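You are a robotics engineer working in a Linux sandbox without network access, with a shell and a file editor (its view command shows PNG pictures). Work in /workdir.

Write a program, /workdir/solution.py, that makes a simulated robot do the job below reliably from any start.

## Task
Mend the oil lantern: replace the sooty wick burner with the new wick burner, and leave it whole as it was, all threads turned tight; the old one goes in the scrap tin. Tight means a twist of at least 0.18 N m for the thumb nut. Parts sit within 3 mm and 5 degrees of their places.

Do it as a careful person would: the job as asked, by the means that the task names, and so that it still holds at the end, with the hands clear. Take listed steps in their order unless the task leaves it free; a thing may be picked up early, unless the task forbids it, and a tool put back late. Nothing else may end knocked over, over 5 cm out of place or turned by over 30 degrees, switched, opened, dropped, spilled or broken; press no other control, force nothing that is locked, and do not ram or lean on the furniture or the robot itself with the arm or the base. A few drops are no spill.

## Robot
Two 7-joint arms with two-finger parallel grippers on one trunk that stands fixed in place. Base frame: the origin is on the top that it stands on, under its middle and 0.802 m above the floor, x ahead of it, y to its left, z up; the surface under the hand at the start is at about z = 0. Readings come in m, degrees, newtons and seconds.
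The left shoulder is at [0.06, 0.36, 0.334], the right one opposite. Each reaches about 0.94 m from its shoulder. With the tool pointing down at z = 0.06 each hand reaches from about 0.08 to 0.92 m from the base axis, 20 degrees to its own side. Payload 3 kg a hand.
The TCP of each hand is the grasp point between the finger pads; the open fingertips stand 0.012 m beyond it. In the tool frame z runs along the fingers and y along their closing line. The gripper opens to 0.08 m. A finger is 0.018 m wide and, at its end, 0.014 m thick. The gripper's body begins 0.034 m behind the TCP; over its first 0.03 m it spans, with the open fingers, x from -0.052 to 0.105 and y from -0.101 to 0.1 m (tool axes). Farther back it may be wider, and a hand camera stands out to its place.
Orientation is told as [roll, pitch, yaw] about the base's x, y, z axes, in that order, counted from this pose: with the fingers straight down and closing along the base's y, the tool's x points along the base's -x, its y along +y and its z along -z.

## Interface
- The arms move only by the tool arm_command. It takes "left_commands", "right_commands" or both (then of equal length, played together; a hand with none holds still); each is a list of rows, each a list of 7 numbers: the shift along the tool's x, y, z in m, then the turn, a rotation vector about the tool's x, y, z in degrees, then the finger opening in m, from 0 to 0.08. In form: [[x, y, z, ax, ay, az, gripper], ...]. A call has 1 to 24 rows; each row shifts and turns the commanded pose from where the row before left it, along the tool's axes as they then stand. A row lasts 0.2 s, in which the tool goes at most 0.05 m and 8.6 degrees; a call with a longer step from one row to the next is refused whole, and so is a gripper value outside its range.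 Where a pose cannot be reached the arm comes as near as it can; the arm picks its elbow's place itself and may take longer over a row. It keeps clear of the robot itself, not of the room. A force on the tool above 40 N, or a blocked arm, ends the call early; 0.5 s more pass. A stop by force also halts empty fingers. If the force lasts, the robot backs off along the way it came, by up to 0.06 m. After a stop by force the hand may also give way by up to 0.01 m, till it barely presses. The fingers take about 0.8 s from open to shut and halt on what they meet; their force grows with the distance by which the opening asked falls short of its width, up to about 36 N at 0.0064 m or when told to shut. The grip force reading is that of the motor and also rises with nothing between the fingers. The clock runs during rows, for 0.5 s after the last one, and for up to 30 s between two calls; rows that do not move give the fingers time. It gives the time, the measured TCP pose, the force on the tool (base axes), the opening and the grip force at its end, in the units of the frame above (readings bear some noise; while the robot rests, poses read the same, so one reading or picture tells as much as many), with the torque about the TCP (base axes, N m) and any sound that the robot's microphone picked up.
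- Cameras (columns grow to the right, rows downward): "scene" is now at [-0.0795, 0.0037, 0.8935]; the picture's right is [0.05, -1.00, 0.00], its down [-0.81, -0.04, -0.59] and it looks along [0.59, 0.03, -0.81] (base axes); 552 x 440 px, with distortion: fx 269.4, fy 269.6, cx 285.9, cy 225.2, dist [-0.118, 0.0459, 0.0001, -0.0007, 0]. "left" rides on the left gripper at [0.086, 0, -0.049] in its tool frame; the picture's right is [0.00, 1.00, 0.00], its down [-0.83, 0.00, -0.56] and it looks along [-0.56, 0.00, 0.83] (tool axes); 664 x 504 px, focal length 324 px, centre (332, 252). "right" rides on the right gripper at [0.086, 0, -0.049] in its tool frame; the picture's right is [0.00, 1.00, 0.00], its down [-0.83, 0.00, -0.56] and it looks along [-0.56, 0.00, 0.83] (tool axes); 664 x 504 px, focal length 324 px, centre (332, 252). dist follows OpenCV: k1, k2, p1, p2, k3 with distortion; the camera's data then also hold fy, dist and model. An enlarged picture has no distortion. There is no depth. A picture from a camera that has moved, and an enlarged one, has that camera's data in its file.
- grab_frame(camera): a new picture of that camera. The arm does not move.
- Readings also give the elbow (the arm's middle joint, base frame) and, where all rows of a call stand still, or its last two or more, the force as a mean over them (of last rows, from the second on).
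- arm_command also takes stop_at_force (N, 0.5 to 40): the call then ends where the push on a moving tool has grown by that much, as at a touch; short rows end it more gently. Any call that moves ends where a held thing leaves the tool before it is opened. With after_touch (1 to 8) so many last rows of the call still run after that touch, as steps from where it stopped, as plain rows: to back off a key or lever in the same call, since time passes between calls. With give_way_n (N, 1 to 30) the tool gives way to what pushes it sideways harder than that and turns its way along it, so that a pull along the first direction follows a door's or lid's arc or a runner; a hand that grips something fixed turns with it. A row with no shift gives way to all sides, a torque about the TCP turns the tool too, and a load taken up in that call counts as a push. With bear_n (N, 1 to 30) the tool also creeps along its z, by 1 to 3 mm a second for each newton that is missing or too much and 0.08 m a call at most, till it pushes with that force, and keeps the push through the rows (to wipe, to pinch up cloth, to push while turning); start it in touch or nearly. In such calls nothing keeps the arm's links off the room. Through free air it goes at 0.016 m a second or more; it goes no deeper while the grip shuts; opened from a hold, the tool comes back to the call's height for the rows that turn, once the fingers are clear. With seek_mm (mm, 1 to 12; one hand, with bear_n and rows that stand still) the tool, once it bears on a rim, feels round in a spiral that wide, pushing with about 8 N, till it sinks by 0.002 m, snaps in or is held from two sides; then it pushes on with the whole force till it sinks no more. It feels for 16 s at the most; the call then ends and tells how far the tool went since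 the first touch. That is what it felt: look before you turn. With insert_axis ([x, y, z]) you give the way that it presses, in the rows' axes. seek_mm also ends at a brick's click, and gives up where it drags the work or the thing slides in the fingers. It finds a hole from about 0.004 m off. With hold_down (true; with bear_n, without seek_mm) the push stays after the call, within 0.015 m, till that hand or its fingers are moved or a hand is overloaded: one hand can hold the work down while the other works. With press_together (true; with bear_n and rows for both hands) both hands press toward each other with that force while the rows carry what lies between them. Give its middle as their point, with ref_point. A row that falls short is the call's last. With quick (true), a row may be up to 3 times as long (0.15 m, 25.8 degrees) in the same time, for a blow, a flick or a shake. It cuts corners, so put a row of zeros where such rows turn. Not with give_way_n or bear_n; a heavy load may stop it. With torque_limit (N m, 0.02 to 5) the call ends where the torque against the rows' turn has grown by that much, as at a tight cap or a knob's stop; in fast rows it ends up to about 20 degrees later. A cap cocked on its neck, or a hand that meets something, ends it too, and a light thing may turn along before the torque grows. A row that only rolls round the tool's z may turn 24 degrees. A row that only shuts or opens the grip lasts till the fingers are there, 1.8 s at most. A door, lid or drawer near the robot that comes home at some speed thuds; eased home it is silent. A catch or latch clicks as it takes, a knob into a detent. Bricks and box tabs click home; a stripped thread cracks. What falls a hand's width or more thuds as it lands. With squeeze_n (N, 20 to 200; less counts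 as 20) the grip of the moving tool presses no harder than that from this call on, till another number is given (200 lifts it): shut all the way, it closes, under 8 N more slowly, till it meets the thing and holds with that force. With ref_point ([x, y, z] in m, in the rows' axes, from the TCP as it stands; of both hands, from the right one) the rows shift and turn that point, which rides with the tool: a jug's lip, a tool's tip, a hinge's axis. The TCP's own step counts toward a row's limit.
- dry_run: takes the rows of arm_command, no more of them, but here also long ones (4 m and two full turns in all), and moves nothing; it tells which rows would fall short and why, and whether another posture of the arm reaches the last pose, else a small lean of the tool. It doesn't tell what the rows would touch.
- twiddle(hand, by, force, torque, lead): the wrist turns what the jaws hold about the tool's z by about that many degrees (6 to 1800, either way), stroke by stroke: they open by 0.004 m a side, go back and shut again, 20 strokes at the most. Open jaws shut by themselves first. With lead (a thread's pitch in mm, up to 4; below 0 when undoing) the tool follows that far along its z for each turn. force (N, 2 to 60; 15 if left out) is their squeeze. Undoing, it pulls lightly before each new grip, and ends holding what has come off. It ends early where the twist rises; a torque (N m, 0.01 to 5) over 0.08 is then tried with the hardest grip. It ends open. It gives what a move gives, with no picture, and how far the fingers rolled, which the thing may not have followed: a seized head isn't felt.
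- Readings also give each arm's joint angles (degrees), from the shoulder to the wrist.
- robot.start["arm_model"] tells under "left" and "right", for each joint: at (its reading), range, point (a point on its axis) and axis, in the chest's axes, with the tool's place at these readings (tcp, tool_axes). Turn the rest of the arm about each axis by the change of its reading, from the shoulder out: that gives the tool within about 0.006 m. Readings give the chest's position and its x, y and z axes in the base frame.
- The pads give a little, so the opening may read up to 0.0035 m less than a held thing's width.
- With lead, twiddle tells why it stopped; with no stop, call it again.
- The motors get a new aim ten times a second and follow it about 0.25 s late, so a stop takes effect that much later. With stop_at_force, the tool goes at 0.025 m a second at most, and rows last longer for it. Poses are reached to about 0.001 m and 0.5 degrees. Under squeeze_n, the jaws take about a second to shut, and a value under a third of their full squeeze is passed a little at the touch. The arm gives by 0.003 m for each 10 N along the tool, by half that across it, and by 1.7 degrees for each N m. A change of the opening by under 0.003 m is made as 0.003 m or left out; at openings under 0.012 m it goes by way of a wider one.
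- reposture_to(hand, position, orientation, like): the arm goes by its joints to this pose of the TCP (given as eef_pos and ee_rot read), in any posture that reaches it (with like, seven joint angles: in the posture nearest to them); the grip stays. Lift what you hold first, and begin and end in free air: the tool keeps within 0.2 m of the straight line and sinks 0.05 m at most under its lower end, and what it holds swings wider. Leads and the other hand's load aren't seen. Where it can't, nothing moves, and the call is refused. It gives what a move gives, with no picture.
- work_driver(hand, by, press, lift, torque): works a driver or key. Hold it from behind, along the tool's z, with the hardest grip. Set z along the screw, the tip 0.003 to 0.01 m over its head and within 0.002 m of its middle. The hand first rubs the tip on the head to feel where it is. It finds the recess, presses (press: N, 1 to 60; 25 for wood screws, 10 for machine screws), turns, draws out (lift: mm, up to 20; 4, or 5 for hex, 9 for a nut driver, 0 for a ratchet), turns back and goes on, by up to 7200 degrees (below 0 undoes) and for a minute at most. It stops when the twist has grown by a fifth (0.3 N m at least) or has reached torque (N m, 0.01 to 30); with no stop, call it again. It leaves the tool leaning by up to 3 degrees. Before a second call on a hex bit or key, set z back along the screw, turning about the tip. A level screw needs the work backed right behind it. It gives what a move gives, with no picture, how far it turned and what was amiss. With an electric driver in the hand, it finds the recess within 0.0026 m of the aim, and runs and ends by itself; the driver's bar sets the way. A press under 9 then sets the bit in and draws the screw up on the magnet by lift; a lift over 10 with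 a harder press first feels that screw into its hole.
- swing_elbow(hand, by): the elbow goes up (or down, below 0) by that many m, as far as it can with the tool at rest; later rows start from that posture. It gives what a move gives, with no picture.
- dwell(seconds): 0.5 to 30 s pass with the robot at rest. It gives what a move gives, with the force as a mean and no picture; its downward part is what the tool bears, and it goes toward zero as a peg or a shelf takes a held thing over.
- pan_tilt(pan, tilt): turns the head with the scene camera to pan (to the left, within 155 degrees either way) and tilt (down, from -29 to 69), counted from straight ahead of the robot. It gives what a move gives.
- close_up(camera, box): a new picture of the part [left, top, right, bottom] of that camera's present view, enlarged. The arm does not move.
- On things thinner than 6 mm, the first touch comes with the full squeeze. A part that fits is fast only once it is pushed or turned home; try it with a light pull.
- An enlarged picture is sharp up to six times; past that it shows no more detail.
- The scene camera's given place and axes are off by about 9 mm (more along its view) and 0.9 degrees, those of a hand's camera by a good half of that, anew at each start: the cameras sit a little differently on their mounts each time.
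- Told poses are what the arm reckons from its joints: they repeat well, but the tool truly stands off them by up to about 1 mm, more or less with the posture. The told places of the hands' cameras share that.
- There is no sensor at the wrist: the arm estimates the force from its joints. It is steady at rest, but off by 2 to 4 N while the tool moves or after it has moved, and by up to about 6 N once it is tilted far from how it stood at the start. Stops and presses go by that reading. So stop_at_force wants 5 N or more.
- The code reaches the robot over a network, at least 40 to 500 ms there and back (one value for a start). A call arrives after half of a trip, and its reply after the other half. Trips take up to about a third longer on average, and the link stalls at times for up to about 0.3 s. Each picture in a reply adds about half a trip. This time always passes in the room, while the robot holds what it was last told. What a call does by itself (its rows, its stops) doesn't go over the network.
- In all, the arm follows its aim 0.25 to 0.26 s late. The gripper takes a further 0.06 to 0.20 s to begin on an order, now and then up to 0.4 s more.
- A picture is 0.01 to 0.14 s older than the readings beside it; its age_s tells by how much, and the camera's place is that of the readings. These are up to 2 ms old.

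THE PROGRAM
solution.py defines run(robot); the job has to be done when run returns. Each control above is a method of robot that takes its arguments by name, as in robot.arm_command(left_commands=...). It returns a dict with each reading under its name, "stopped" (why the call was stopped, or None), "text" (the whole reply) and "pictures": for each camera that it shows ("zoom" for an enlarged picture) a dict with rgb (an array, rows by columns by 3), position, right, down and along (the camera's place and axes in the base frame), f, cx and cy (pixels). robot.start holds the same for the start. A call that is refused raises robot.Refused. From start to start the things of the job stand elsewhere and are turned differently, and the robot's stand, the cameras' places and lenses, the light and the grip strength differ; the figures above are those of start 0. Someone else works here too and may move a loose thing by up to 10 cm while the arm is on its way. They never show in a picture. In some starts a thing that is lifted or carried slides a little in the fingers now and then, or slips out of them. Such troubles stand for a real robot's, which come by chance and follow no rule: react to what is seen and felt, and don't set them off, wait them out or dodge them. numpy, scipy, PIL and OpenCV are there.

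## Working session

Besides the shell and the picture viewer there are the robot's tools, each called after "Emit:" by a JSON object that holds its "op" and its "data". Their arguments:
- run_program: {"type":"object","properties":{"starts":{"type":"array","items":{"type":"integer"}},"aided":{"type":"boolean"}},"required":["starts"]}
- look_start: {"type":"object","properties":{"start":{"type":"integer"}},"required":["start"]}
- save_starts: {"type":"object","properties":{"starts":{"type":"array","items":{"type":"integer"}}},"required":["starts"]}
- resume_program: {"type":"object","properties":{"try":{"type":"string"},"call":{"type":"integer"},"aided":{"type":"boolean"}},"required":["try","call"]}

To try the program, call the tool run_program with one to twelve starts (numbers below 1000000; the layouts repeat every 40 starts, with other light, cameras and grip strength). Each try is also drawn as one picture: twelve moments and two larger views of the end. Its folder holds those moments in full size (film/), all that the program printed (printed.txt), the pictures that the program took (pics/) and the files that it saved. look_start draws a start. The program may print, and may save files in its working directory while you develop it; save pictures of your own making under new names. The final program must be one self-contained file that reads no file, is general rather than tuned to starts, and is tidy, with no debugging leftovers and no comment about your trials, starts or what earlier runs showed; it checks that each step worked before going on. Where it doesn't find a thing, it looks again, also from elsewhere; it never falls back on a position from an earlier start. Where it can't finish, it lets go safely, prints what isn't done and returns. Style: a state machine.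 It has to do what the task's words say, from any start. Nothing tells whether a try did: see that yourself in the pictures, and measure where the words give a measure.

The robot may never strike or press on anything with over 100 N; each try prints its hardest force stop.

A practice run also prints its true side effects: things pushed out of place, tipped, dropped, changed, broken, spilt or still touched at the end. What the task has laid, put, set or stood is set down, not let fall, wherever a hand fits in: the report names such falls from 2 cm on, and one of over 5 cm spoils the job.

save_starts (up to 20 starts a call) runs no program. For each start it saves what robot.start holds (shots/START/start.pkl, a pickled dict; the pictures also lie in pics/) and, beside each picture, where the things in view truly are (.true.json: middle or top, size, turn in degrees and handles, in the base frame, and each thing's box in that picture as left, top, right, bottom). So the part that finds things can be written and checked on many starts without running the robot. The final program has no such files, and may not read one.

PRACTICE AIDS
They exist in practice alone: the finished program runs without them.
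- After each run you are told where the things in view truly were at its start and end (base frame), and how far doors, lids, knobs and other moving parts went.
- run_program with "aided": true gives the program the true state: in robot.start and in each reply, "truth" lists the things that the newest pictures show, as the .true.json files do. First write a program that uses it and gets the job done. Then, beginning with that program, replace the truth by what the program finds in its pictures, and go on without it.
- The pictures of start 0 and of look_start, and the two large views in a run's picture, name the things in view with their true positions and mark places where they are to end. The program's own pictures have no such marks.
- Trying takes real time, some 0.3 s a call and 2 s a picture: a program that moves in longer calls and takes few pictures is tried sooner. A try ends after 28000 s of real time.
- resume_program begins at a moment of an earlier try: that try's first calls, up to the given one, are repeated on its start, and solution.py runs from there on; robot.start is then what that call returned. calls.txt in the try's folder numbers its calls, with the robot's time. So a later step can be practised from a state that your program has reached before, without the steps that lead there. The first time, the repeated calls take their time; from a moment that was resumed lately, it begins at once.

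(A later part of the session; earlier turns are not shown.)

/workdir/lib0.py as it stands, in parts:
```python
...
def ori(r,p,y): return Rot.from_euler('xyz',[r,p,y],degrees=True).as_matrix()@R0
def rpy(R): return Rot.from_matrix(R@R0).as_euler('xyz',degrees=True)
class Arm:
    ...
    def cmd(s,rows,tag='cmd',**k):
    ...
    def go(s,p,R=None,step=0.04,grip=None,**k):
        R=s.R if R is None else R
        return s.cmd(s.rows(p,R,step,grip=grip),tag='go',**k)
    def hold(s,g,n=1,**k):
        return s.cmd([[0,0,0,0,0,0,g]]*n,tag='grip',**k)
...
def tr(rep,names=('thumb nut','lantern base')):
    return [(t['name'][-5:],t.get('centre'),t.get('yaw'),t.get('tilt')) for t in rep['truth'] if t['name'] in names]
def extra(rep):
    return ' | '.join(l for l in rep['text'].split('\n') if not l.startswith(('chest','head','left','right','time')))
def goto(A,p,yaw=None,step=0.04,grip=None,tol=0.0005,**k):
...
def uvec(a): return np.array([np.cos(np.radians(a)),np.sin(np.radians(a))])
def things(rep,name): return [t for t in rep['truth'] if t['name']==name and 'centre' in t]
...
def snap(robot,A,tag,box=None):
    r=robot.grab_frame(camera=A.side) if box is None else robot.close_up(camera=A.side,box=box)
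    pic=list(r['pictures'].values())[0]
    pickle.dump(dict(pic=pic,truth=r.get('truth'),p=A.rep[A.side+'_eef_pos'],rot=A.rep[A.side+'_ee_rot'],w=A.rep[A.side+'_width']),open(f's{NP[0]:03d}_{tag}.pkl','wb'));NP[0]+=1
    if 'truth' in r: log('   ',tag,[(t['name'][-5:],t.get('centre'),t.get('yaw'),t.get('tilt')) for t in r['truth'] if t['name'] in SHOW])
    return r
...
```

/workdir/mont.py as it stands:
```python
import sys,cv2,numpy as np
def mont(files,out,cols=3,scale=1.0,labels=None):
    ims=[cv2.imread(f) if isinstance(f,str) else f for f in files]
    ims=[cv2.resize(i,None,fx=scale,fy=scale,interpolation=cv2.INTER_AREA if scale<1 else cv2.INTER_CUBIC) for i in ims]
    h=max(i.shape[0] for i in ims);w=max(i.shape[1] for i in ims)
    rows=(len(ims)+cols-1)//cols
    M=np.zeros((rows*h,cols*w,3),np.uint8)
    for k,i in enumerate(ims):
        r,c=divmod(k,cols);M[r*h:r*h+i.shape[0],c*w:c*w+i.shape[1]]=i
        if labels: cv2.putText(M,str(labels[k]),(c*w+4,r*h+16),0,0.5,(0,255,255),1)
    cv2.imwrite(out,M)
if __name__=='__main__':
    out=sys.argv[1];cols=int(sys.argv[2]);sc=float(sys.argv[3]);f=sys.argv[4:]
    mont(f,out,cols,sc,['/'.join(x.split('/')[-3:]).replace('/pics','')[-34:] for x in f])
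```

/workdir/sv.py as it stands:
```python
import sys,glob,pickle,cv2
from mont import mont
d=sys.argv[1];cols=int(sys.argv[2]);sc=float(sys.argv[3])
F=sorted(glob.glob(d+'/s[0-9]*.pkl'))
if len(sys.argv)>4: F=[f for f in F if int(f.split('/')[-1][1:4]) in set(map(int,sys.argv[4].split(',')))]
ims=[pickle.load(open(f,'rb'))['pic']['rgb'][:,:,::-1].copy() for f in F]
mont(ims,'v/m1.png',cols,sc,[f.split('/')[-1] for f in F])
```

Emit:
{"op": "resume_program", "data": {"try": "runs/013_start4", "call": 596, "aided": true}}

```text
start 4: the program ran to its end; ended at 753 s after 36 calls; force stops 1, the hardest at 40 N; side effects: none; picture: runs/014_start4/film.png
truly, at the start (base frame, m): lantern base middle [0.553, -0.078, 0.088], turned 109.0 degrees; new wick burner middle [0.712, -0.188, 0.033], turned 153.0 degrees; glass chimney middle [0.553, -0.078, 0.1], turned 109.0 degrees; lantern hood middle [0.553, -0.078, 0.17], turned 109.0 degrees; thumb nut middle [0.57, -0.128, 0.163], turned 109.0 degrees; thumb nut middle [0.536, -0.029, 0.163], turned 109.0 degrees; sooty wick burner middle [0.553, -0.078, 0.073], turned 109.0 degrees; scrap tin top [0.597, 0.16, 0.014], turned 90.0 degrees; scrap tin middle [0.597, 0.16, 0.025], turned 90.0 degrees; grey work board middle [0.583, -0.17, 0.01], turned 90.0 degrees
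truly, at the end (base frame, m): lantern base middle [0.543, -0.044, 0.088], turned 138.0 degrees; new wick burner middle [0.543, -0.044, 0.073], turned -107.0 degrees; glass chimney middle [0.542, -0.044, 0.1], turned 137.0 degrees; lantern hood middle [0.633, -0.059, 0.152], turned 25.0 degrees; thumb nut middle [0.508, -0.3, 0.018], turned 140.0 degrees; thumb nut middle [0.501, -0.37, 0.018], turned 135.0 degrees; sooty wick burner middle [0.595, 0.16, 0.037], turned 97.0 degrees; scrap tin top [0.597, 0.16, 0.014], turned 90.0 degrees; grey work board middle [0.583, -0.17, 0.01], turned 90.0 degrees; scrap tin middle [0.597, 0.16, 0.025], turned 90.0 degrees; lantern leaflet middle [0.25, -0.123, 0.133], turned 82.0 degrees
ardest at 40 N
fwd yaw 36.2 cmd 36.2 Tz 0.15 F [-1.8, -5.0, 2.8] w 0.0 base [0.537, -0.038] 130.0 nut 140.0 stops so far: 1, the hardest at 40 N
fwd yaw 33.4 cmd 33.2 Tz 0.16 F [-3.2, -4.4, 3.4] w 0.0 base [0.538, -0.039] 132.0 nut 140.0 stops so far: 1, the hardest at 40 N
fwd yaw 30.5 cmd 30.2 Tz 0.38 F [-4.2, -4.7, 4.6] w 0.0 base [0.54, -0.04] 134.0 nut 140.0 stops so far: 1, the hardest at 40 N
fwd yaw 27.9 cmd 27.2 Tz 0.33 F [-3.5, -2.4, 3.2] w 0.0 base [0.541, -0.042] 135.0 nut 140.0 stops so far: 1, the hardest at 40 N
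fwd yaw 24.5 cmd 24.2 Tz 0.4 F [-4.5, -1.8, 4.5] w 0.0 base [0.543, -0.044] 138.0 nut 140.0 stops so far: 1, the hardest at 40 N
open yaw 24.6 cmd 24.2 Tz 0.1 F [-0.3, -0.3, 1.0] w 0.034 base [0.543, -0.044] 138.0 nut 140.0 stops so far: 1, the hardest at 40 N
shut yaw 24.6 cmd 24.2 Tz 0.12 F [-0.2, -0.1, 1.0] w 0.0 base [0.543, -0.044] 138.0 nut 140.0 stops so far: 1, the hardest at 40 N
back yaw 27.0 cmd 27.2 Tz 0.11 F [-1.1, -0.3, 1.4] w 0.0 base [0.543, -0.044] 138.0 nut 140.0 stops so far: 1, the hardest at 40 N
back yaw 30.1 cmd 30.2 Tz -0.07 F [-0.7, -0.6, 0.7] w 0.0 base [0.543, -0.044] 138.0 nut 140.0 stops so far: 1, the hardest at 40 N
back yaw 33.4 cmd 33.2 Tz -0.03 F [-1.0, -1.8, 1.0] w 0.0 base [0.543, -0.044] 138.0 nut 140.0 stops so far: 1, the hardest at 40 N
back yaw 36.4 cmd 36.2 Tz 0.06 F [-0.7, -1.2, 1.4] w 0.0 base [0.543, -0.044] 138.0 nut 140.0 stops so far: 1, the hardest at 40 N
back yaw 39.2 cmd 39.2 Tz -0.02 F [-0.5, -0.5, 0.9] w 0.0 base [0.543, -0.044] 138.0 nut 140.0 stops so far: 1, the hardest at 40 N
back yaw 42.0 cmd 42.2 Tz 0.07 F [0.2, -0.9, 0.7] w 0.0 base [0.543, -0.044] 138.0 nut 140.0 stops so far: 1, the hardest at 40 N
back yaw 45.3 cmd 45.2 Tz 0.08 F [-0.1, -0.8, 0.0] w 0.0 base [0.543, -0.044] 138.0 nut 140.0 stops so far: 1, the hardest at 40 N
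back yaw 48.1 cmd 48.2 Tz 0.02 F [-0.8, -1.0, 0.4] w 0.0 base [0.543, -0.044] 138.0 nut 140.0 stops so far: 1, the hardest at 40 N
back yaw 51.3 cmd 51.2 Tz -0.08 F [-0.1, -0.6, 0.2] w 0.0 base [0.543, -0.044] 138.0 nut 140.0 stops so far: 1, the hardest at 40 N
back yaw 54.2 cmd 54.2 Tz 0.08 F [-0.1, -0.6, -0.2] w 0.0 base [0.543, -0.044] 138.0 nut 140.0 stops so far: 1, the hardest at 40 N
back yaw 57.2 cmd 57.2 Tz 0.07 F [-0.2, -0.2, -0.5] w 0.0 base [0.543, -0.044] 138.0 nut 140.0 stops so far: 1, the hardest at 40 N
back yaw 60.4 cmd 60.2 Tz 0.07 F [0.0, 0.2, 0.3] w 0.0 base [0.543, -0.044] 138.0 nut 140.0 stops so far: 1, the hardest at 40 N
```

```bash
cd /workdir; cat > e1.py <<'E'
def run(robot):
    A=Arm(robot,'right');L=Arm(robot,'left')
    L.go([0.45,0.40,0.40],ori(0,0,0))
    b=things(robot.start,'lantern base')[0];c=np.array(b['centre'][:2]);th=b['yaw'];u=uvec(th)
    n=c-0.052*u
    goto(A,[*n,0.26],th+5,grip=0.036);goto(A,[*n,0.2]);goto(A,[*n,0.169],step=0.01);A.hold(0.0)
    def seq(tag,n,d):
        o=[]
        for k in range(n):
            r=A.cmd([[0,0,0,0,0,d,0]]);T=tr(r)
            o.append(f"{r['right_ee_rot'][2]-th:.0f}:{r['right_wrist_torque'][2]:.2f}:b{T[0][2]-th:.0f}:n{T[1][2]-th:.0f}"+extra(r)[:50])
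        print(tag,' '.join(o))
    seq('loosen',12,-3);seq('tighten',24,3);seq('loosen',24,-3)
E
cat lib0.py e1.py > solution.py
```

```text
(no output)
```

Emit:
{"op": "run_program", "data": {"starts": [8], "aided": true}}

```text
start 8: the program ran to its end; ended at 77 s after 68 calls; force stops 0; side effects: lantern nut0 is still touched; picture: runs/015_start8/film.png
truly, at the start (base frame, m): lantern base middle [0.588, -0.051, 0.088], turned 82.0 degrees; new wick burner middle [0.684, -0.234, 0.033], turned -71.0 degrees; glass chimney middle [0.588, -0.051, 0.1], turned 82.0 degrees; lantern hood middle [0.588, -0.051, 0.17], turned 82.0 degrees; thumb nut middle [0.58, -0.102, 0.163], turned 82.0 degrees; thumb nut middle [0.596, 0.001, 0.163], turned 82.0 degrees; sooty wick burner middle [0.588, -0.051, 0.073], turned 82.0 degrees; scrap tin top [0.647, 0.159, 0.014], turned 90.0 degrees; lantern leaflet middle [0.281, -0.119, 0.133], turned 99.0 degrees; scrap tin middle [0.647, 0.159, 0.025], turned 90.0 degrees; grey work board middle [0.631, -0.171, 0.01], turned 90.0 degrees
truly, at the end (base frame, m): lantern base middle [0.588, -0.051, 0.088], turned 82.0 degrees; new wick burner middle [0.684, -0.234, 0.033], turned -71.0 degrees; glass chimney middle [0.588, -0.051, 0.1], turned 82.0 degrees; lantern hood middle [0.588, -0.051, 0.171], turned 82.0 degrees; thumb nut middle [0.581, -0.102, 0.163], turned 122.0 degrees; thumb nut middle [0.595, 0.001, 0.163], turned 82.0 degrees; sooty wick burner middle [0.588, -0.051, 0.073], turned 82.0 degrees; scrap tin top [0.647, 0.159, 0.014], turned 90.0 degrees; grey work board middle [0.631, -0.171, 0.01], turned 90.0 degrees; lantern leaflet middle [0.281, -0.119, 0.133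], turned 99.0 degrees; scrap tin middle [0.647, 0.159, 0.025], turned 90.0 degrees
loosen 8:0.08:b0:n3 11:0.07:b0:n6 14:0.01:b0:n9 17:0.02:b0:n12 20:0.06:b0:n16 23:0.08:b0:n19 26:0.18:b0:n23 29:0.05:b0:n26 32:0.13:b0:n29 35:0.02:b0:n33 38:0.07:b0:n36 41:0.17:b0:n39
tighten 38:0.11:b0:n36 35:0.15:b0:n33 32:0.21:b0:n30 29:0.23:b0:n27 26:0.03:b0:n24 23:0.03:b0:n21 20:0.19:b0:n18 17:0.18:b0:n15 14:0.21:b0:n12 11:-0.07:b0:n9 8:0.07:b0:n6 5:0.00:b0:n4 2:0.12:b0:n1 -1:0.06:b0:n-2 -4:0.17:b0:n-5 -7:0.28:b0:n-8 -10:0.32:b0:n-11 -13:0.26:b0:n-14 -16:0.16:b0:n-16 -19:0.22:b0:n-19 -22:0.40:b0:n-21 -24:0.39:b0:n-24 -27:0.51:b0:n-26 -30:0.47:b0:n-29
loosen -28:-0.28:b0:n-29 -25:-0.33:b0:n-26 -23:0.00:b0:n-23 -19:-0.03:b0:n-20 -16:-0.08:b0:n-17 -13:-0.13:b0:n-14 -10:0.06:b0:n-11 -7:0.09:b0:n-8 -4:0.12:b0:n-5 -1:0.14:b0:n-2 2:0.23:b0:n1 5:0.16:b0:n4 8:-0.02:b0:n7 11:0.11:b0:n10 14:0.09:b0:n13 17:0.03:b0:n16 20:0.21:b0:n20 23:0.08:b0:n22 26:0.19:b0:n25 29:0.04:b0:n28 32:0.09:b0:n31 35:0.33:b0:n34 38:0.16:b0:n37 41:0.05:b0:n40
```

```bash
cd /workdir; cat > e1.py <<'E'
def run(robot):
    A=Arm(robot,'right');L=Arm(robot,'left')
    L.go([0.45,0.40,0.40],ori(0,0,0))
    b=things(robot.start,'lantern base')[0];c=np.array(b['centre'][:2]);th=b['yaw'];u=uvec(th)
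    n=c-0.052*u
    goto(A,[*n,0.26],th+45,grip=0.036);goto(A,[*n,0.2]);goto(A,[*n,0.169],step=0.01);A.hold(0.0)
    def seq(tag,n,d):
        for k in range(n):
            r=A.cmd([[0,0,0,0,0,d,0]]);T=tr(r);tz=[r['right_wrist_torque'][2]];x=extra(r)[:80]
            for j in range(3): tz.append(robot.dwell(seconds=0.5)['right_wrist_torque'][2])
            print(f"{rpy(A.R)[2]-th:.1f} {r['right_ee_rot'][2]-th:.1f}:{tz}:b{T[0][2]-th:.0f}:n{T[1][2]-th:.0f}",r['right_ft_force'],r['right_width'],x)
    seq('loosen',2,-5);seq('tighten',19,5)
    print(robot.dwell(seconds=1).keys())
E
cat lib0.py e1.py > solution.py
```

```text
(no output)
```

Emit:
{"op": "run_program", "data": {"starts": [8], "aided": true}}

```text
start 8: the program ran to its end; ended at 124 s after 92 calls; force stops 0; side effects: lantern nut0 is still touched; picture: runs/016_start8/film.png
truly, at the start (base frame, m): lantern base middle [0.588, -0.051, 0.088], turned 82.0 degrees; new wick burner middle [0.684, -0.234, 0.033], turned -71.0 degrees; glass chimney middle [0.588, -0.051, 0.1], turned 82.0 degrees; lantern hood middle [0.588, -0.051, 0.17], turned 82.0 degrees; thumb nut middle [0.58, -0.102, 0.163], turned 82.0 degrees; thumb nut middle [0.596, 0.001, 0.163], turned 82.0 degrees; sooty wick burner middle [0.588, -0.051, 0.073], turned 82.0 degrees; scrap tin top [0.647, 0.159, 0.014], turned 90.0 degrees; lantern leaflet middle [0.281, -0.119, 0.133], turned 99.0 degrees; scrap tin middle [0.647, 0.159, 0.025], turned 90.0 degrees; grey work board middle [0.631, -0.171, 0.01], turned 90.0 degrees
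truly, at the end (base frame, m): lantern base middle [0.615, -0.061, 0.088], turned 50.0 degrees; new wick burner middle [0.684, -0.234, 0.033], turned -71.0 degrees; glass chimney middle [0.615, -0.06, 0.1], turned 50.0 degrees; lantern hood middle [0.615, -0.061, 0.17], turned 50.0 degrees; thumb nut middle [0.582, -0.101, 0.163], turned 14.0 degrees; thumb nut middle [0.648, -0.021, 0.163], turned 50.0 degrees; sooty wick burner middle [0.615, -0.061, 0.073], turned 50.0 degrees; scrap tin top [0.647, 0.159, 0.014], turned 90.0 degrees; grey work board middle [0.631, -0.171, 0.01], turned 90.0 degrees; lantern leaflet middle [0.281, -0.119, 0.133], turned 99.0 degrees; scrap tin middle [0.647, 0.159, 0.025], turned 90.0 degrees
50.0 50.0:[0.2, 0.21, 0.2, 0.21]:b0:n4 [-2.4, 0.6, 1.0] 0.0244 
55.0 55.0:[0.19, 0.22, 0.21, 0.19]:b0:n9 [-0.1, -0.9, 1.0] 0.0244 
50.0 50.2:[0.14, 0.13, 0.15, 0.13]:b0:n4 [-0.7, 0.1, 1.0] 0.0244 
45.0 45.4:[0.14, 0.13, 0.12, 0.12]:b0:n0 [1.0, 0.2, 0.3] 0.0244 
40.0 40.4:[0.16, 0.12, 0.12, 0.12]:b0:n-5 [0.0, 0.2, 1.8] 0.0244 
35.0 35.0:[0.19, 0.14, 0.12, 0.13]:b0:n-8 [0.2, -1.7, 1.1] 0.0244 
30.0 30.3:[0.11, 0.08, 0.06, 0.02]:b0:n-8 [-0.2, 1.3, 1.1] 0.0241 
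25.0 25.2:[0.31, 0.25, 0.25, 0.24]:b0:n-12 [-3.7, -0.5, 3.2] 0.0241 
20.0 20.6:[0.25, 0.12, 0.11, 0.11]:b0:n-16 [0.1, 1.0, 1.8] 0.0241 
15.0 15.4:[0.3, 0.22, 0.18, 0.14]:b0:n-21 [1.0, 0.6, 1.8] 0.0241 
10.0 10.7:[0.42, 0.29, 0.28, 0.28]:b0:n-25 [-3.4, 0.0, 1.2] 0.0241 
5.0 5.6:[0.48, 0.31, 0.24, 0.28]:b0:n-29 [-0.3, 0.2, 0.9] 0.0241 
0.0 0.9:[0.35, 0.28, 0.25, 0.28]:b-4:n-33 [-2.2, 4.2, 1.8] 0.0241 
-5.0 -4.5:[0.06, 0.04, 0.03, 0.03]:b-9:n-39 [1.2, 7.2, -0.5] 0.0241 
-10.0 -9.9:[0.09, 0.17, 0.15, 0.18]:b-15:n-45 [0.8, 5.5, -0.1] 0.0241 
-15.0 -14.0:[0.47, 0.26, 0.24, 0.21]:b-17:n-48 [-0.5, 2.6, 1.2] 0.0241 
-20.0 -19.4:[0.29, 0.26, 0.29, 0.29]:b-21:n-53 [-1.2, 5.0, -1.3] 0.0241 
-25.0 -24.7:[0.29, 0.19, 0.19, 0.18]:b-26:n-59 [0.5, 3.7, -0.5] 0.0241 
-30.0 -29.4:[0.4, 0.31, 0.3, 0.24]:b-30:n-63 [-2.0, 0.0, 0.2] 0.0241 
-35.0 -34.3:[0.4, 0.3, 0.25, 0.29]:b-32:n-67 [-0.5, 1.8, 1.3] 0.0241 
-40.0 -39.3:[0.49, 0.37, 0.35, 0.35]:b-32:n-67 [-4.1, 1.3, 1.2] 0.0244 
dict_keys(['stopped', 'text', 'time_s', 'left_eef_pos', 'left_ee_rot', 'left_ft_force', 'left_mean force', 'left_wrist_torque', 'left_width', 'left_grip_force', 'left_joint angles', 'left_elbow', 'right_eef_pos', 'right_ee_rot', 'right_ft_force', 'right_mean force', 'right_wrist_torque', 'right_width', 'right_grip_force', 'right_joint angles', 'right_elbow', 'chest position', 'chest axes', 'head pan, tilt', 'truth', 'pictures'])
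```

```bash
cd /workdir; cat > e1.py <<'E'
def run(robot):
    A=Arm(robot,'right');L=Arm(robot,'left')
    L.go([0.42,0.47,0.42],ori(0,0,0))
    b=things(robot.start,'lantern base')[0];c=np.array(b['centre'][:2]);th=b['yaw'];u=uvec(th)
    for y in (-0.33,-0.15,0.03):
        A.go([0.47,y,0.42],ori(0,0,0));snap(robot,A,'survey')
    for z,yaws in ((0.285,(-30,45,120,195)),(0.225,(160,85,10))):
        for yaw in yaws:
            A.go([*c,z],ori(0,0,yaw));snap(robot,A,'cal')
E
cat lib0.py e1.py > solution.py; python3 mont.py v/m2.png 8 0.42 $(for i in $(seq 0 39); do echo shots/$i/pics/000_scene.png; done)
```

```text
(no output)
```

Emit:
{"op": "run_program", "data": {"starts": [4,2,16,26,35,9,25,37], "aided": true}}

```text
start 4: the program ran to its end; ended at 27 s after 21 calls; force stops 0; side effects: none; picture: runs/017_start4/film.png
truly, at the start (base frame, m): lantern base middle [0.553, -0.078, 0.088], turned 109.0 degrees; new wick burner middle [0.712, -0.188, 0.033], turned 153.0 degrees; glass chimney middle [0.553, -0.078, 0.1], turned 109.0 degrees; lantern hood middle [0.553, -0.078, 0.17], turned 109.0 degrees; thumb nut middle [0.57, -0.128, 0.163], turned 109.0 degrees; thumb nut middle [0.536, -0.029, 0.163], turned 109.0 degrees; sooty wick burner middle [0.553, -0.078, 0.073], turned 109.0 degrees; scrap tin top [0.597, 0.16, 0.014], turned 90.0 degrees; scrap tin middle [0.597, 0.16, 0.025], turned 90.0 degrees; grey work board middle [0.583, -0.17, 0.01], turned 90.0 degrees
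truly, at the end (base frame, m): lantern base middle [0.553, -0.078, 0.088], turned 109.0 degrees; new wick burner middle [0.712, -0.188, 0.033], turned 153.0 degrees; glass chimney middle [0.553, -0.078, 0.1], turned 109.0 degrees; lantern hood middle [0.553, -0.078, 0.17], turned 109.0 degrees; thumb nut middle [0.57, -0.128, 0.163], turned 109.0 degrees; thumb nut middle [0.536, -0.029, 0.163], turned 109.0 degrees; sooty wick burner middle [0.553, -0.078, 0.073], turned 109.0 degrees; scrap tin top [0.597, 0.16, 0.014], turned 90.0 degrees; grey work board middle [0.583, -0.17, 0.01], turned 90.0 degrees; scrap tin middle [0.597, 0.16, 0.025], turned 90.0 degrees; lantern leaflet middle [0.25, -0.123, 0.133], turned 82.0 degrees

start 2: the program ran to its end; ended at 31 s after 21 calls; force stops 0; side effects: none; picture: runs/017_start2/film.png
truly, at the start (base frame, m): lantern base middle [0.734, -0.133, 0.088], turned 72.0 degrees; new wick burner middle [0.595, -0.326, 0.033], turned 41.0 degrees; glass chimney middle [0.734, -0.133, 0.1], turned 72.0 degrees; lantern hood middle [0.734, -0.133, 0.17], turned 72.0 degrees; thumb nut middle [0.718, -0.182, 0.163], turned 72.0 degrees; thumb nut middle [0.75, -0.083, 0.163], turned 72.0 degrees; sooty wick burner middle [0.734, -0.133, 0.073], turned 72.0 degrees; scrap tin top [0.655, 0.21, 0.014], turned 90.0 degrees; lantern leaflet middle [0.334, -0.122, 0.133], turned 88.0 degrees; scrap tin middle [0.655, 0.21, 0.025], turned 90.0 degrees; grey work board middle [0.64, -0.12, 0.01], turned 90.0 degrees
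truly, at the end (base frame, m): lantern base middle [0.734, -0.133, 0.088], turned 72.0 degrees; new wick burner middle [0.595, -0.326, 0.033], turned 41.0 degrees; glass chimney middle [0.734, -0.133, 0.1], turned 72.0 degrees; lantern hood middle [0.734, -0.133, 0.17], turned 72.0 degrees; thumb nut middle [0.718, -0.182, 0.163], turned 72.0 degrees; thumb nut middle [0.75, -0.083, 0.163], turned 72.0 degrees; sooty wick burner middle [0.734, -0.133, 0.073], turned 72.0 degrees; scrap tin top [0.655, 0.21, 0.014], turned 90.0 degrees; grey work board middle [0.64, -0.12, 0.01], turned 90.0 degrees; scrap tin middle [0.655, 0.21, 0.025], turned 90.0 degrees; lantern leaflet middle [0.334, -0.122, 0.133], turned 88.0 degrees

start 16: the program ran to its end; ended at 33 s after 21 calls; force stops 0; side effects: none; picture: runs/017_start16/film.png
truly, at the start (base frame, m): lantern base middle [0.726, -0.222, 0.088], turned 61.0 degrees; new wick burner middle [0.613, -0.361, 0.033], turned -116.0 degrees; glass chimney middle [0.726, -0.222, 0.1], turned 61.0 degrees; lantern hood middle [0.726, -0.222, 0.17], turned 61.0 degrees; thumb nut middle [0.701, -0.268, 0.163], turned 61.0 degrees; thumb nut middle [0.751, -0.177, 0.163], turned 61.0 degrees; sooty wick burner middle [0.726, -0.222, 0.073], turned 61.0 degrees; scrap tin top [0.6, -0.034, 0.014], turned 24.0 degrees; lantern leaflet middle [0.32, -0.242, 0.133], turned 92.0 degrees; scrap tin middle [0.6, -0.034, 0.025], turned 24.0 degrees; grey work board middle [0.633, -0.176, 0.01], turned 89.0 degrees
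truly, at the end (base frame, m): lantern base middle [0.726, -0.222, 0.088], turned 61.0 degrees; new wick burner middle [0.613, -0.361, 0.033], turned -116.0 degrees; glass chimney middle [0.726, -0.222, 0.1], turned 61.0 degrees; lantern hood middle [0.726, -0.222, 0.17], turned 61.0 degrees; thumb nut middle [0.701, -0.268, 0.163], turned 61.0 degrees; thumb nut middle [0.751, -0.177, 0.163], turned 61.0 degrees; sooty wick burner middle [0.726, -0.222, 0.073], turned 61.0 degrees; scrap tin top [0.6, -0.034, 0.014], turned 24.0 degrees; grey work board middle [0.633, -0.176, 0.01], turned 89.0 degrees; scrap tin middle [0.6, -0.034, 0.025], turned 24.0 degrees; lantern leaflet middle [0.32, -0.242, 0.133], turned 92.0 degrees

start 26: the program ran to its end; ended at 29 s after 21 calls; force stops 0; side effects: none; picture: runs/017_start26/film.png
truly, at the start (base frame, m): lantern base middle [0.505, -0.155, 0.088], turned 34.0 degrees; new wick burner middle [0.718, -0.321, 0.033], turned -168.0 degrees; glass chimney middle [0.505, -0.155, 0.1], turned 34.0 degrees; lantern hood middle [0.505, -0.155, 0.17], turned 34.0 degrees; thumb nut middle [0.462, -0.184, 0.163], turned 34.0 degrees; thumb nut middle [0.548, -0.126, 0.163], turned 34.0 degrees; sooty wick burner middle [0.505, -0.155, 0.073], turned 34.0 degrees; scrap tin top [0.596, 0.171, 0.014], turned 91.0 degrees; scrap tin middle [0.596, 0.171, 0.025], turned 91.0 degrees; grey work board middle [0.584, -0.16, 0.01], turned 91.0 degrees; lantern leaflet middle [0.263, -0.202, 0.133], turned 84.0 degrees
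truly, at the end (base frame, m): lantern base middle [0.505, -0.155, 0.088], turned 34.0 degrees; new wick burner middle [0.718, -0.321, 0.033], turned -168.0 degrees; glass chimney middle [0.505, -0.155, 0.1], turned 34.0 degrees; lantern hood middle [0.505, -0.155, 0.17], turned 34.0 degrees; thumb nut middle [0.462, -0.184, 0.163], turned 34.0 degrees; thumb nut middle [0.548, -0.126, 0.163], turned 34.0 degrees; sooty wick burner middle [0.505, -0.155, 0.073], turned 34.0 degrees; scrap tin top [0.596, 0.171, 0.014], turned 91.0 degrees; grey work board middle [0.584, -0.16, 0.01], turned 91.0 degrees; lantern leaflet middle [0.263, -0.202, 0.133], turned 84.0 degrees; scrap tin middle [0.596, 0.171, 0.025], turned 91.0 degrees

start 35: the program ran to its end; ended at 25 s after 21 calls; force stops 0; side effects: none; picture: runs/017_start35/film.png
truly, at the start (base frame, m): lantern base middle [0.629, -0.167, 0.088], turned 36.0 degrees; new wick burner middle [0.783, -0.239, 0.033], turned -150.0 degrees; glass chimney middle [0.629, -0.167, 0.1], turned 36.0 degrees; lantern hood middle [0.629, -0.167, 0.17], turned 36.0 degrees; thumb nut middle [0.586, -0.197, 0.163], turned 36.0 degrees; thumb nut middle [0.671, -0.137, 0.163], turned 36.0 degrees; sooty wick burner middle [0.629, -0.167, 0.073], turned 36.0 degrees; scrap tin top [0.656, 0.217, 0.014], turned 90.0 degrees; lantern leaflet middle [0.331, -0.033, 0.133], turned 89.0 degrees; tea towel middle [0.302, -0.529, 0.023], its own corners [[0.409, -0.539, 0.003], [0.346, -0.436, 0.004], [0.346, -0.5, 0.061], [0.174, -0.684, 0.008]], 23% lying open
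truly, at the end (base frame, m): lantern base middle [0.629, -0.167, 0.088], turned 36.0 degrees; new wick burner middle [0.783, -0.239, 0.033], turned -150.0 degrees; glass chimney middle [0.629, -0.167, 0.1], turned 36.0 degrees; lantern hood middle [0.629, -0.167, 0.17], turned 36.0 degrees; thumb nut middle [0.586, -0.197, 0.163], turned 36.0 degrees; thumb nut middle [0.671, -0.137, 0.163], turned 36.0 degrees; sooty wick burner middle [0.629, -0.167, 0.073], turned 36.0 degrees; scrap tin top [0.656, 0.217, 0.014], turned 90.0 degrees; grey work board middle [0.642, -0.113, 0.01], turned 90.0 degrees; lantern leaflet middle [0.331, -0.033, 0.133], turned 89.0 degrees; scrap tin middle [0.656, 0.217, 0.025], turned 90.0 degrees

start 9: the program ran to its end; ended at 36 s after 21 calls; force stops 0; side effects: none; picture: runs/017_start9/film.png
truly, at the start (base frame, m): lantern base middle [0.701, -0.233, 0.088], turned 60.0 degrees; new wick burner middle [0.657, -0.05, 0.033], turned -124.0 degrees; glass chimney middle [0.701, -0.233, 0.1], turned 60.0 degrees; lantern hood middle [0.701, -0.233, 0.17], turned 60.0 degrees; thumb nut middle [0.675, -0.278, 0.163], turned 60.0 degrees; thumb nut middle [0.726, -0.188, 0.163], turned 60.0 degrees; sooty wick burner middle [0.701, -0.233, 0.073], turned 60.0 degrees; scrap tin top [0.655, 0.16, 0.014], turned 90.0 degrees; lantern leaflet middle [0.323, -0.164, 0.133], turned 87.0 degrees
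truly, at the end (base frame, m): lantern base middle [0.701, -0.233, 0.088], turned 60.0 degrees; new wick burner middle [0.657, -0.05, 0.033], turned -124.0 degrees; glass chimney middle [0.701, -0.233, 0.1], turned 60.0 degrees; lantern hood middle [0.701, -0.233, 0.17], turned 60.0 degrees; thumb nut middle [0.675, -0.278, 0.163], turned 60.0 degrees; thumb nut middle [0.726, -0.188, 0.163], turned 60.0 degrees; sooty wick burner middle [0.701, -0.233, 0.073], turned 60.0 degrees; scrap tin top [0.655, 0.16, 0.014], turned 90.0 degrees; grey work board middle [0.64, -0.17, 0.01], turned 90.0 degrees; lantern leaflet middle [0.323, -0.164, 0.133], turned 87.0 degrees; scrap tin middle [0.655, 0.16, 0.025], turned 90.0 degrees

start 25: the program ran to its end; ended at 35 s after 21 calls; force stops 0; side effects: none; picture: runs/017_start25/film.png
truly, at the start (base frame, m): lantern base middle [0.73, -0.161, 0.088], turned 61.0 degrees; new wick burner middle [0.606, -0.161, 0.033], turned 168.0 degrees; glass chimney middle [0.73, -0.161, 0.1], turned 61.0 degrees; lantern hood middle [0.73, -0.161, 0.17], turned 61.0 degrees; thumb nut middle [0.705, -0.207, 0.163], turned 61.0 degrees; thumb nut middle [0.755, -0.116, 0.163], turned 61.0 degrees; sooty wick burner middle [0.73, -0.161, 0.073], turned 61.0 degrees; scrap tin top [0.642, 0.228, 0.014], turned 90.0 degrees; lantern leaflet middle [0.314, -0.171, 0.133], turned 86.0 degrees; grey work board middle [0.628, -0.102, 0.01], turned 90.0 degrees; scrap tin middle [0.642, 0.228, 0.025], turned 90.0 degrees
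truly, at the end (base frame, m): lantern base middle [0.73, -0.161, 0.088], turned 61.0 degrees; new wick burner middle [0.606, -0.161, 0.033], turned 168.0 degrees; glass chimney middle [0.73, -0.161, 0.1], turned 61.0 degrees; lantern hood middle [0.73, -0.161, 0.17], turned 61.0 degrees; thumb nut middle [0.705, -0.207, 0.163], turned 61.0 degrees; thumb nut middle [0.755, -0.116, 0.163], turned 61.0 degrees; sooty wick burner middle [0.73, -0.161, 0.073], turned 61.0 degrees; scrap tin top [0.642, 0.228, 0.014], turned 90.0 degrees; grey work board middle [0.628, -0.102, 0.01], turned 90.0 degrees; lantern leaflet middle [0.314, -0.171, 0.133], turned 86.0 degrees; scrap tin middle [0.642, 0.228, 0.025], turned 90.0 degrees

start 37: the program ran to its end; ended at 31 s after 21 calls; force stops 0; side effects: none; picture: runs/017_start37/film.png
truly, at the start (base frame, m): lantern base middle [0.685, -0.07, 0.088], turned 35.0 degrees; new wick burner middle [0.78, -0.395, 0.033], turned -120.0 degrees; glass chimney middle [0.685, -0.07, 0.1], turned 35.0 degrees; lantern hood middle [0.685, -0.07, 0.17], turned 35.0 degrees; thumb nut middle [0.642, -0.099, 0.163], turned 35.0 degrees; thumb nut middle [0.727, -0.04, 0.163], turned 35.0 degrees; sooty wick burner middle [0.685, -0.07, 0.073], turned 35.0 degrees; scrap tin top [0.644, 0.18, 0.014], turned 91.0 degrees; scrap tin middle [0.644, 0.18, 0.025], turned 91.0 degrees; grey work board middle [0.635, -0.15, 0.01], turned 91.0 degrees
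truly, at the end (base frame, m): lantern base middle [0.685, -0.07, 0.088], turned 35.0 degrees; new wick burner middle [0.78, -0.395, 0.033], turned -120.0 degrees; glass chimney middle [0.685, -0.07, 0.1], turned 35.0 degrees; lantern hood middle [0.685, -0.07, 0.17], turned 35.0 degrees; thumb nut middle [0.642, -0.099, 0.163], turned 35.0 degrees; thumb nut middle [0.727, -0.04, 0.163], turned 35.0 degrees; sooty wick burner middle [0.685, -0.07, 0.073], turned 35.0 degrees; scrap tin top [0.644, 0.18, 0.014], turned 91.0 degrees; grey work board middle [0.635, -0.15, 0.01], turned 91.0 degrees; scrap tin middle [0.644, 0.18, 0.025], turned 91.0 degrees; lantern leaflet middle [0.291, -0.101, 0.133], turned 99.0 degrees
```

View /workdir/v/m2.png

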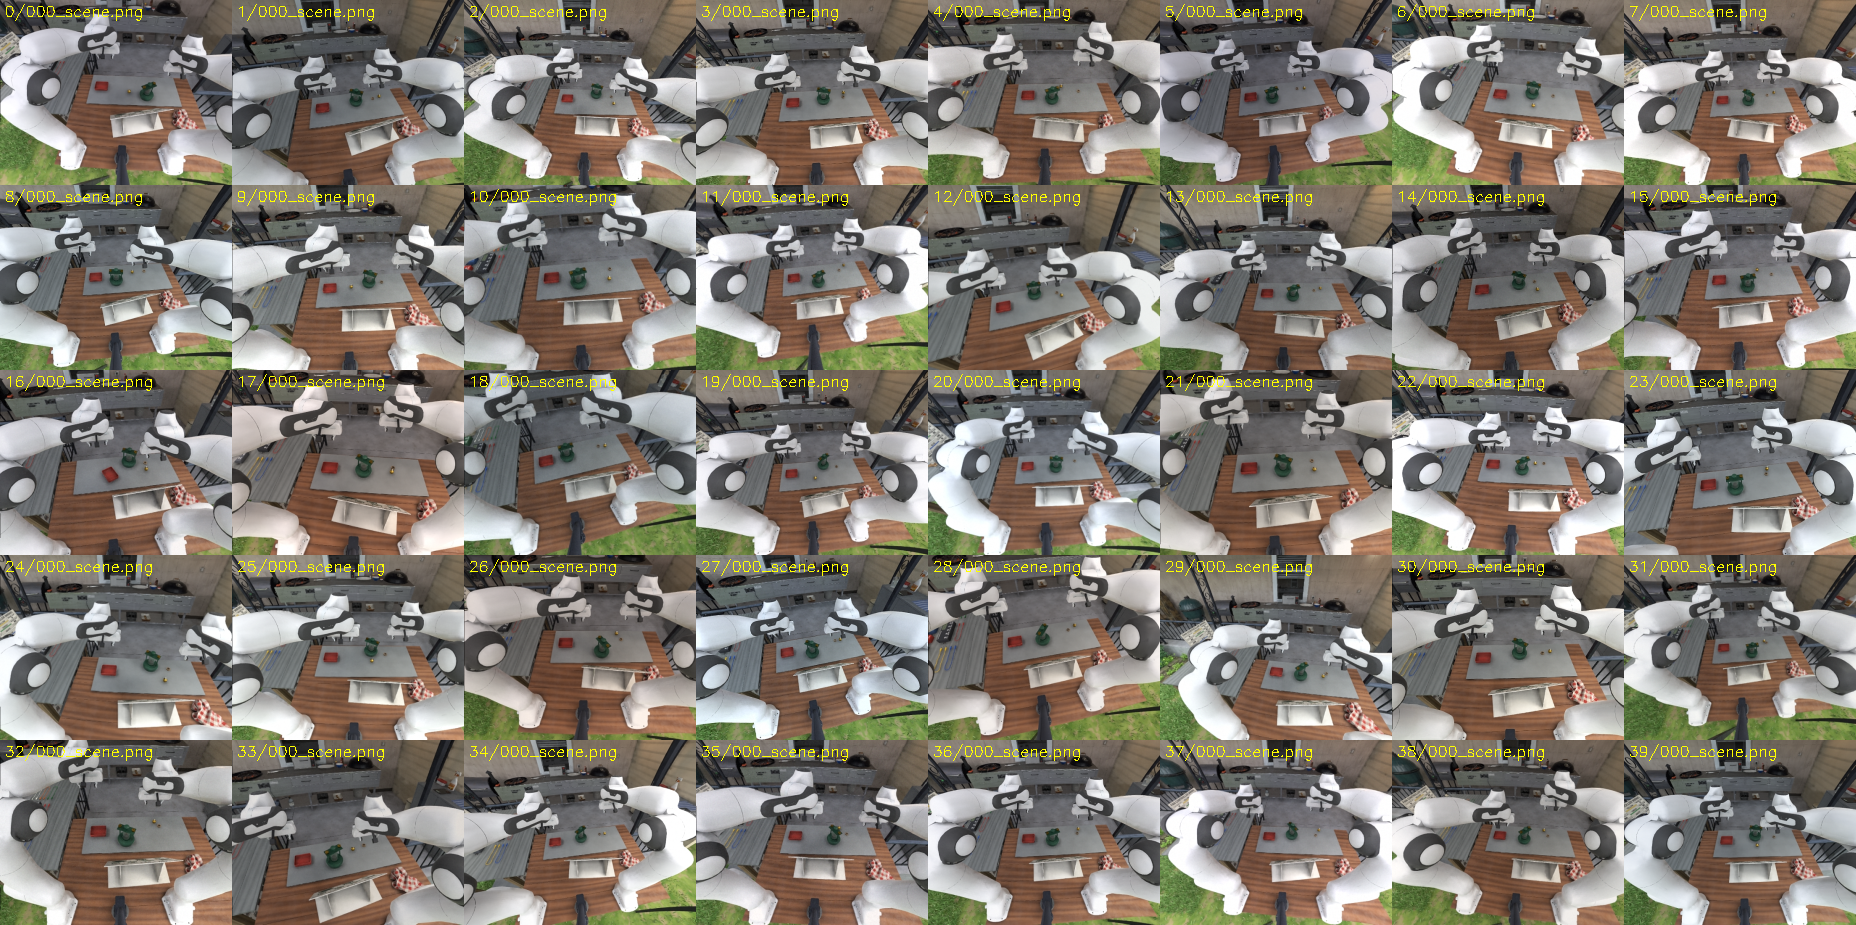

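```bash
cd /workdir; python3 sv.py runs/017_start26 5 0.58; cp v/m1.png v/a.png; python3 sv.py runs/017_start25 5 0.58; python3 -c "
import cv2,numpy as np
cv2.imwrite('v/m1.png',np.vstack([cv2.imread('v/a.png'),cv2.imread('v/m1.png')]))"; for s in 25 2 16; do cut -c1-110 runs/017_start$s/log.txt | grep ' r go' | tail -7; done
```

```text
14 r go [ 0.73  -0.161  0.285] [  0.   0. -30.] err [ 0.1 -1.6  0.4] [ 0.   0.  -0.1] F [-1.0, -0.7, -2.6] T [
17 r go [ 0.73  -0.161  0.285] [ 0.  0. 45.] err [ 0.5 -0.6  0.2] [-0.1 -0.   0.2] F [-1.7, -0.9, -0.8] T [0.0
21 r go [ 0.73  -0.161  0.285] [  0.   0. 120.] err [-0.2  0.3  0.6] [0.  0.1 0. ] F [-0.3, -0.1, 1.2] T [-0.0
25 r go [ 0.73  -0.161  0.285] [   0.    0. -165.] err [-0.2 -0.   0.4] [-0.1  0.2  0.1] F [-1.1, -0.1, -1.3] 
27 r go [ 0.73  -0.161  0.225] [  0.   0. 160.] err [-0.6  0.1 -0. ] [-0.2  0.1 -0.3] F [-1.0, 0.7, -0.1] T [-
31 r go [ 0.73  -0.161  0.225] [ 0.  0. 85.] err [-0.2  0.7  0.6] [-0.1  0.2 -0.2] F [-2.4, -1.2, -0.9] T [0.0
34 r go [ 0.73  -0.161  0.225] [ 0.  0. 10.] err [-0.3  0.2  0.8] [ 0.1  0.1 -0. ] F [-0.7, -0.9, 0.2] T [0.04
12 r go [ 0.734 -0.133  0.285] [  0.   0. -30.] err [ 0.1 -0.4  0. ] [-0.   0.1  0.1] F [0.3, -0.6, -0.2] T [-
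15 r go [ 0.734 -0.133  0.285] [ 0.  0. 45.] err [ 0.4 -0.4 -0.2] [0.  0.  0.1] F [1.6, -1.8, -0.2] T [0.19, 0
18 r go [ 0.734 -0.133  0.285] [  0.   0. 120.] err [-0.2 -0.4  0.5] [-0.1 -0.2  0.1] F [0.0, -0.9, 0.7] T [0.
22 r go [ 0.734 -0.133  0.285] [   0.    0. -165.] err [-0.2 -0.1 -0.5] [0.1 0.  0.2] F [0.5, -0.5, 0.2] T [0.
24 r go [ 0.734 -0.133  0.225] [  0.   0. 160.] err [0.1 0.7 0.3] [ 0.2  0.2 -0.1] F [2.1, -0.7, 0.9] T [0.03,
27 r go [ 0.734 -0.133  0.225] [ 0.  0. 85.] err [ 0.2 -0.  -0. ] [0.  0.2 0. ] F [-0.1, -1.8, -0.2] T [0.26, 
30 r go [ 0.734 -0.133  0.225] [ 0.  0. 10.] err [0.1 0.1 0.3] [ 0.1 -0.1  0.1] F [0.6, -0.2, -0.6] T [-0.12, 
13 r go [ 0.726 -0.222  0.285] [  0.   0. -30.] err [-0.1 -0.6  0.2] [ 0.  -0.1  0. ] F [0.6, -1.6, 0.7] T [0.
17 r go [ 0.726 -0.222  0.285] [ 0.  0. 45.] err [-0.3 -0.1 -0.5] [ 0.  -0.1  0.2] F [2.1, -1.5, 0.4] T [0.08,
20 r go [ 0.726 -0.222  0.285] [  0.   0. 120.] err [-0.3 -0.2  0.4] [-0.2 -0.2  0.2] F [1.0, -2.8, 1.6] T [0.
23 r go [ 0.726 -0.222  0.285] [   0.    0. -165.] err [ 0.1 -0.4 -0. ] [-0.1 -0.1 -0. ] F [2.5, -0.6, 0.3] T 
26 r go [ 0.726 -0.222  0.225] [  0.   0. 160.] err [ 0.4  0.3 -0. ] [-0.1 -0.2 -0.3] F [0.9, -0.3, -0.2] T [0
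29 r go [ 0.726 -0.222  0.225] [ 0.  0. 85.] err [0.3 0.6 0.6] [ 0.3 -0.  -0.1] F [0.9, 0.0, 2.4] T [0.07, 0.1
32 r go [ 0.726 -0.222  0.225] [ 0.  0. 10.] err [-0.7  0.1  0.6] [-0.   0.1 -0.2] F [0.3, -1.0, 0.2] T [0.1, 
```

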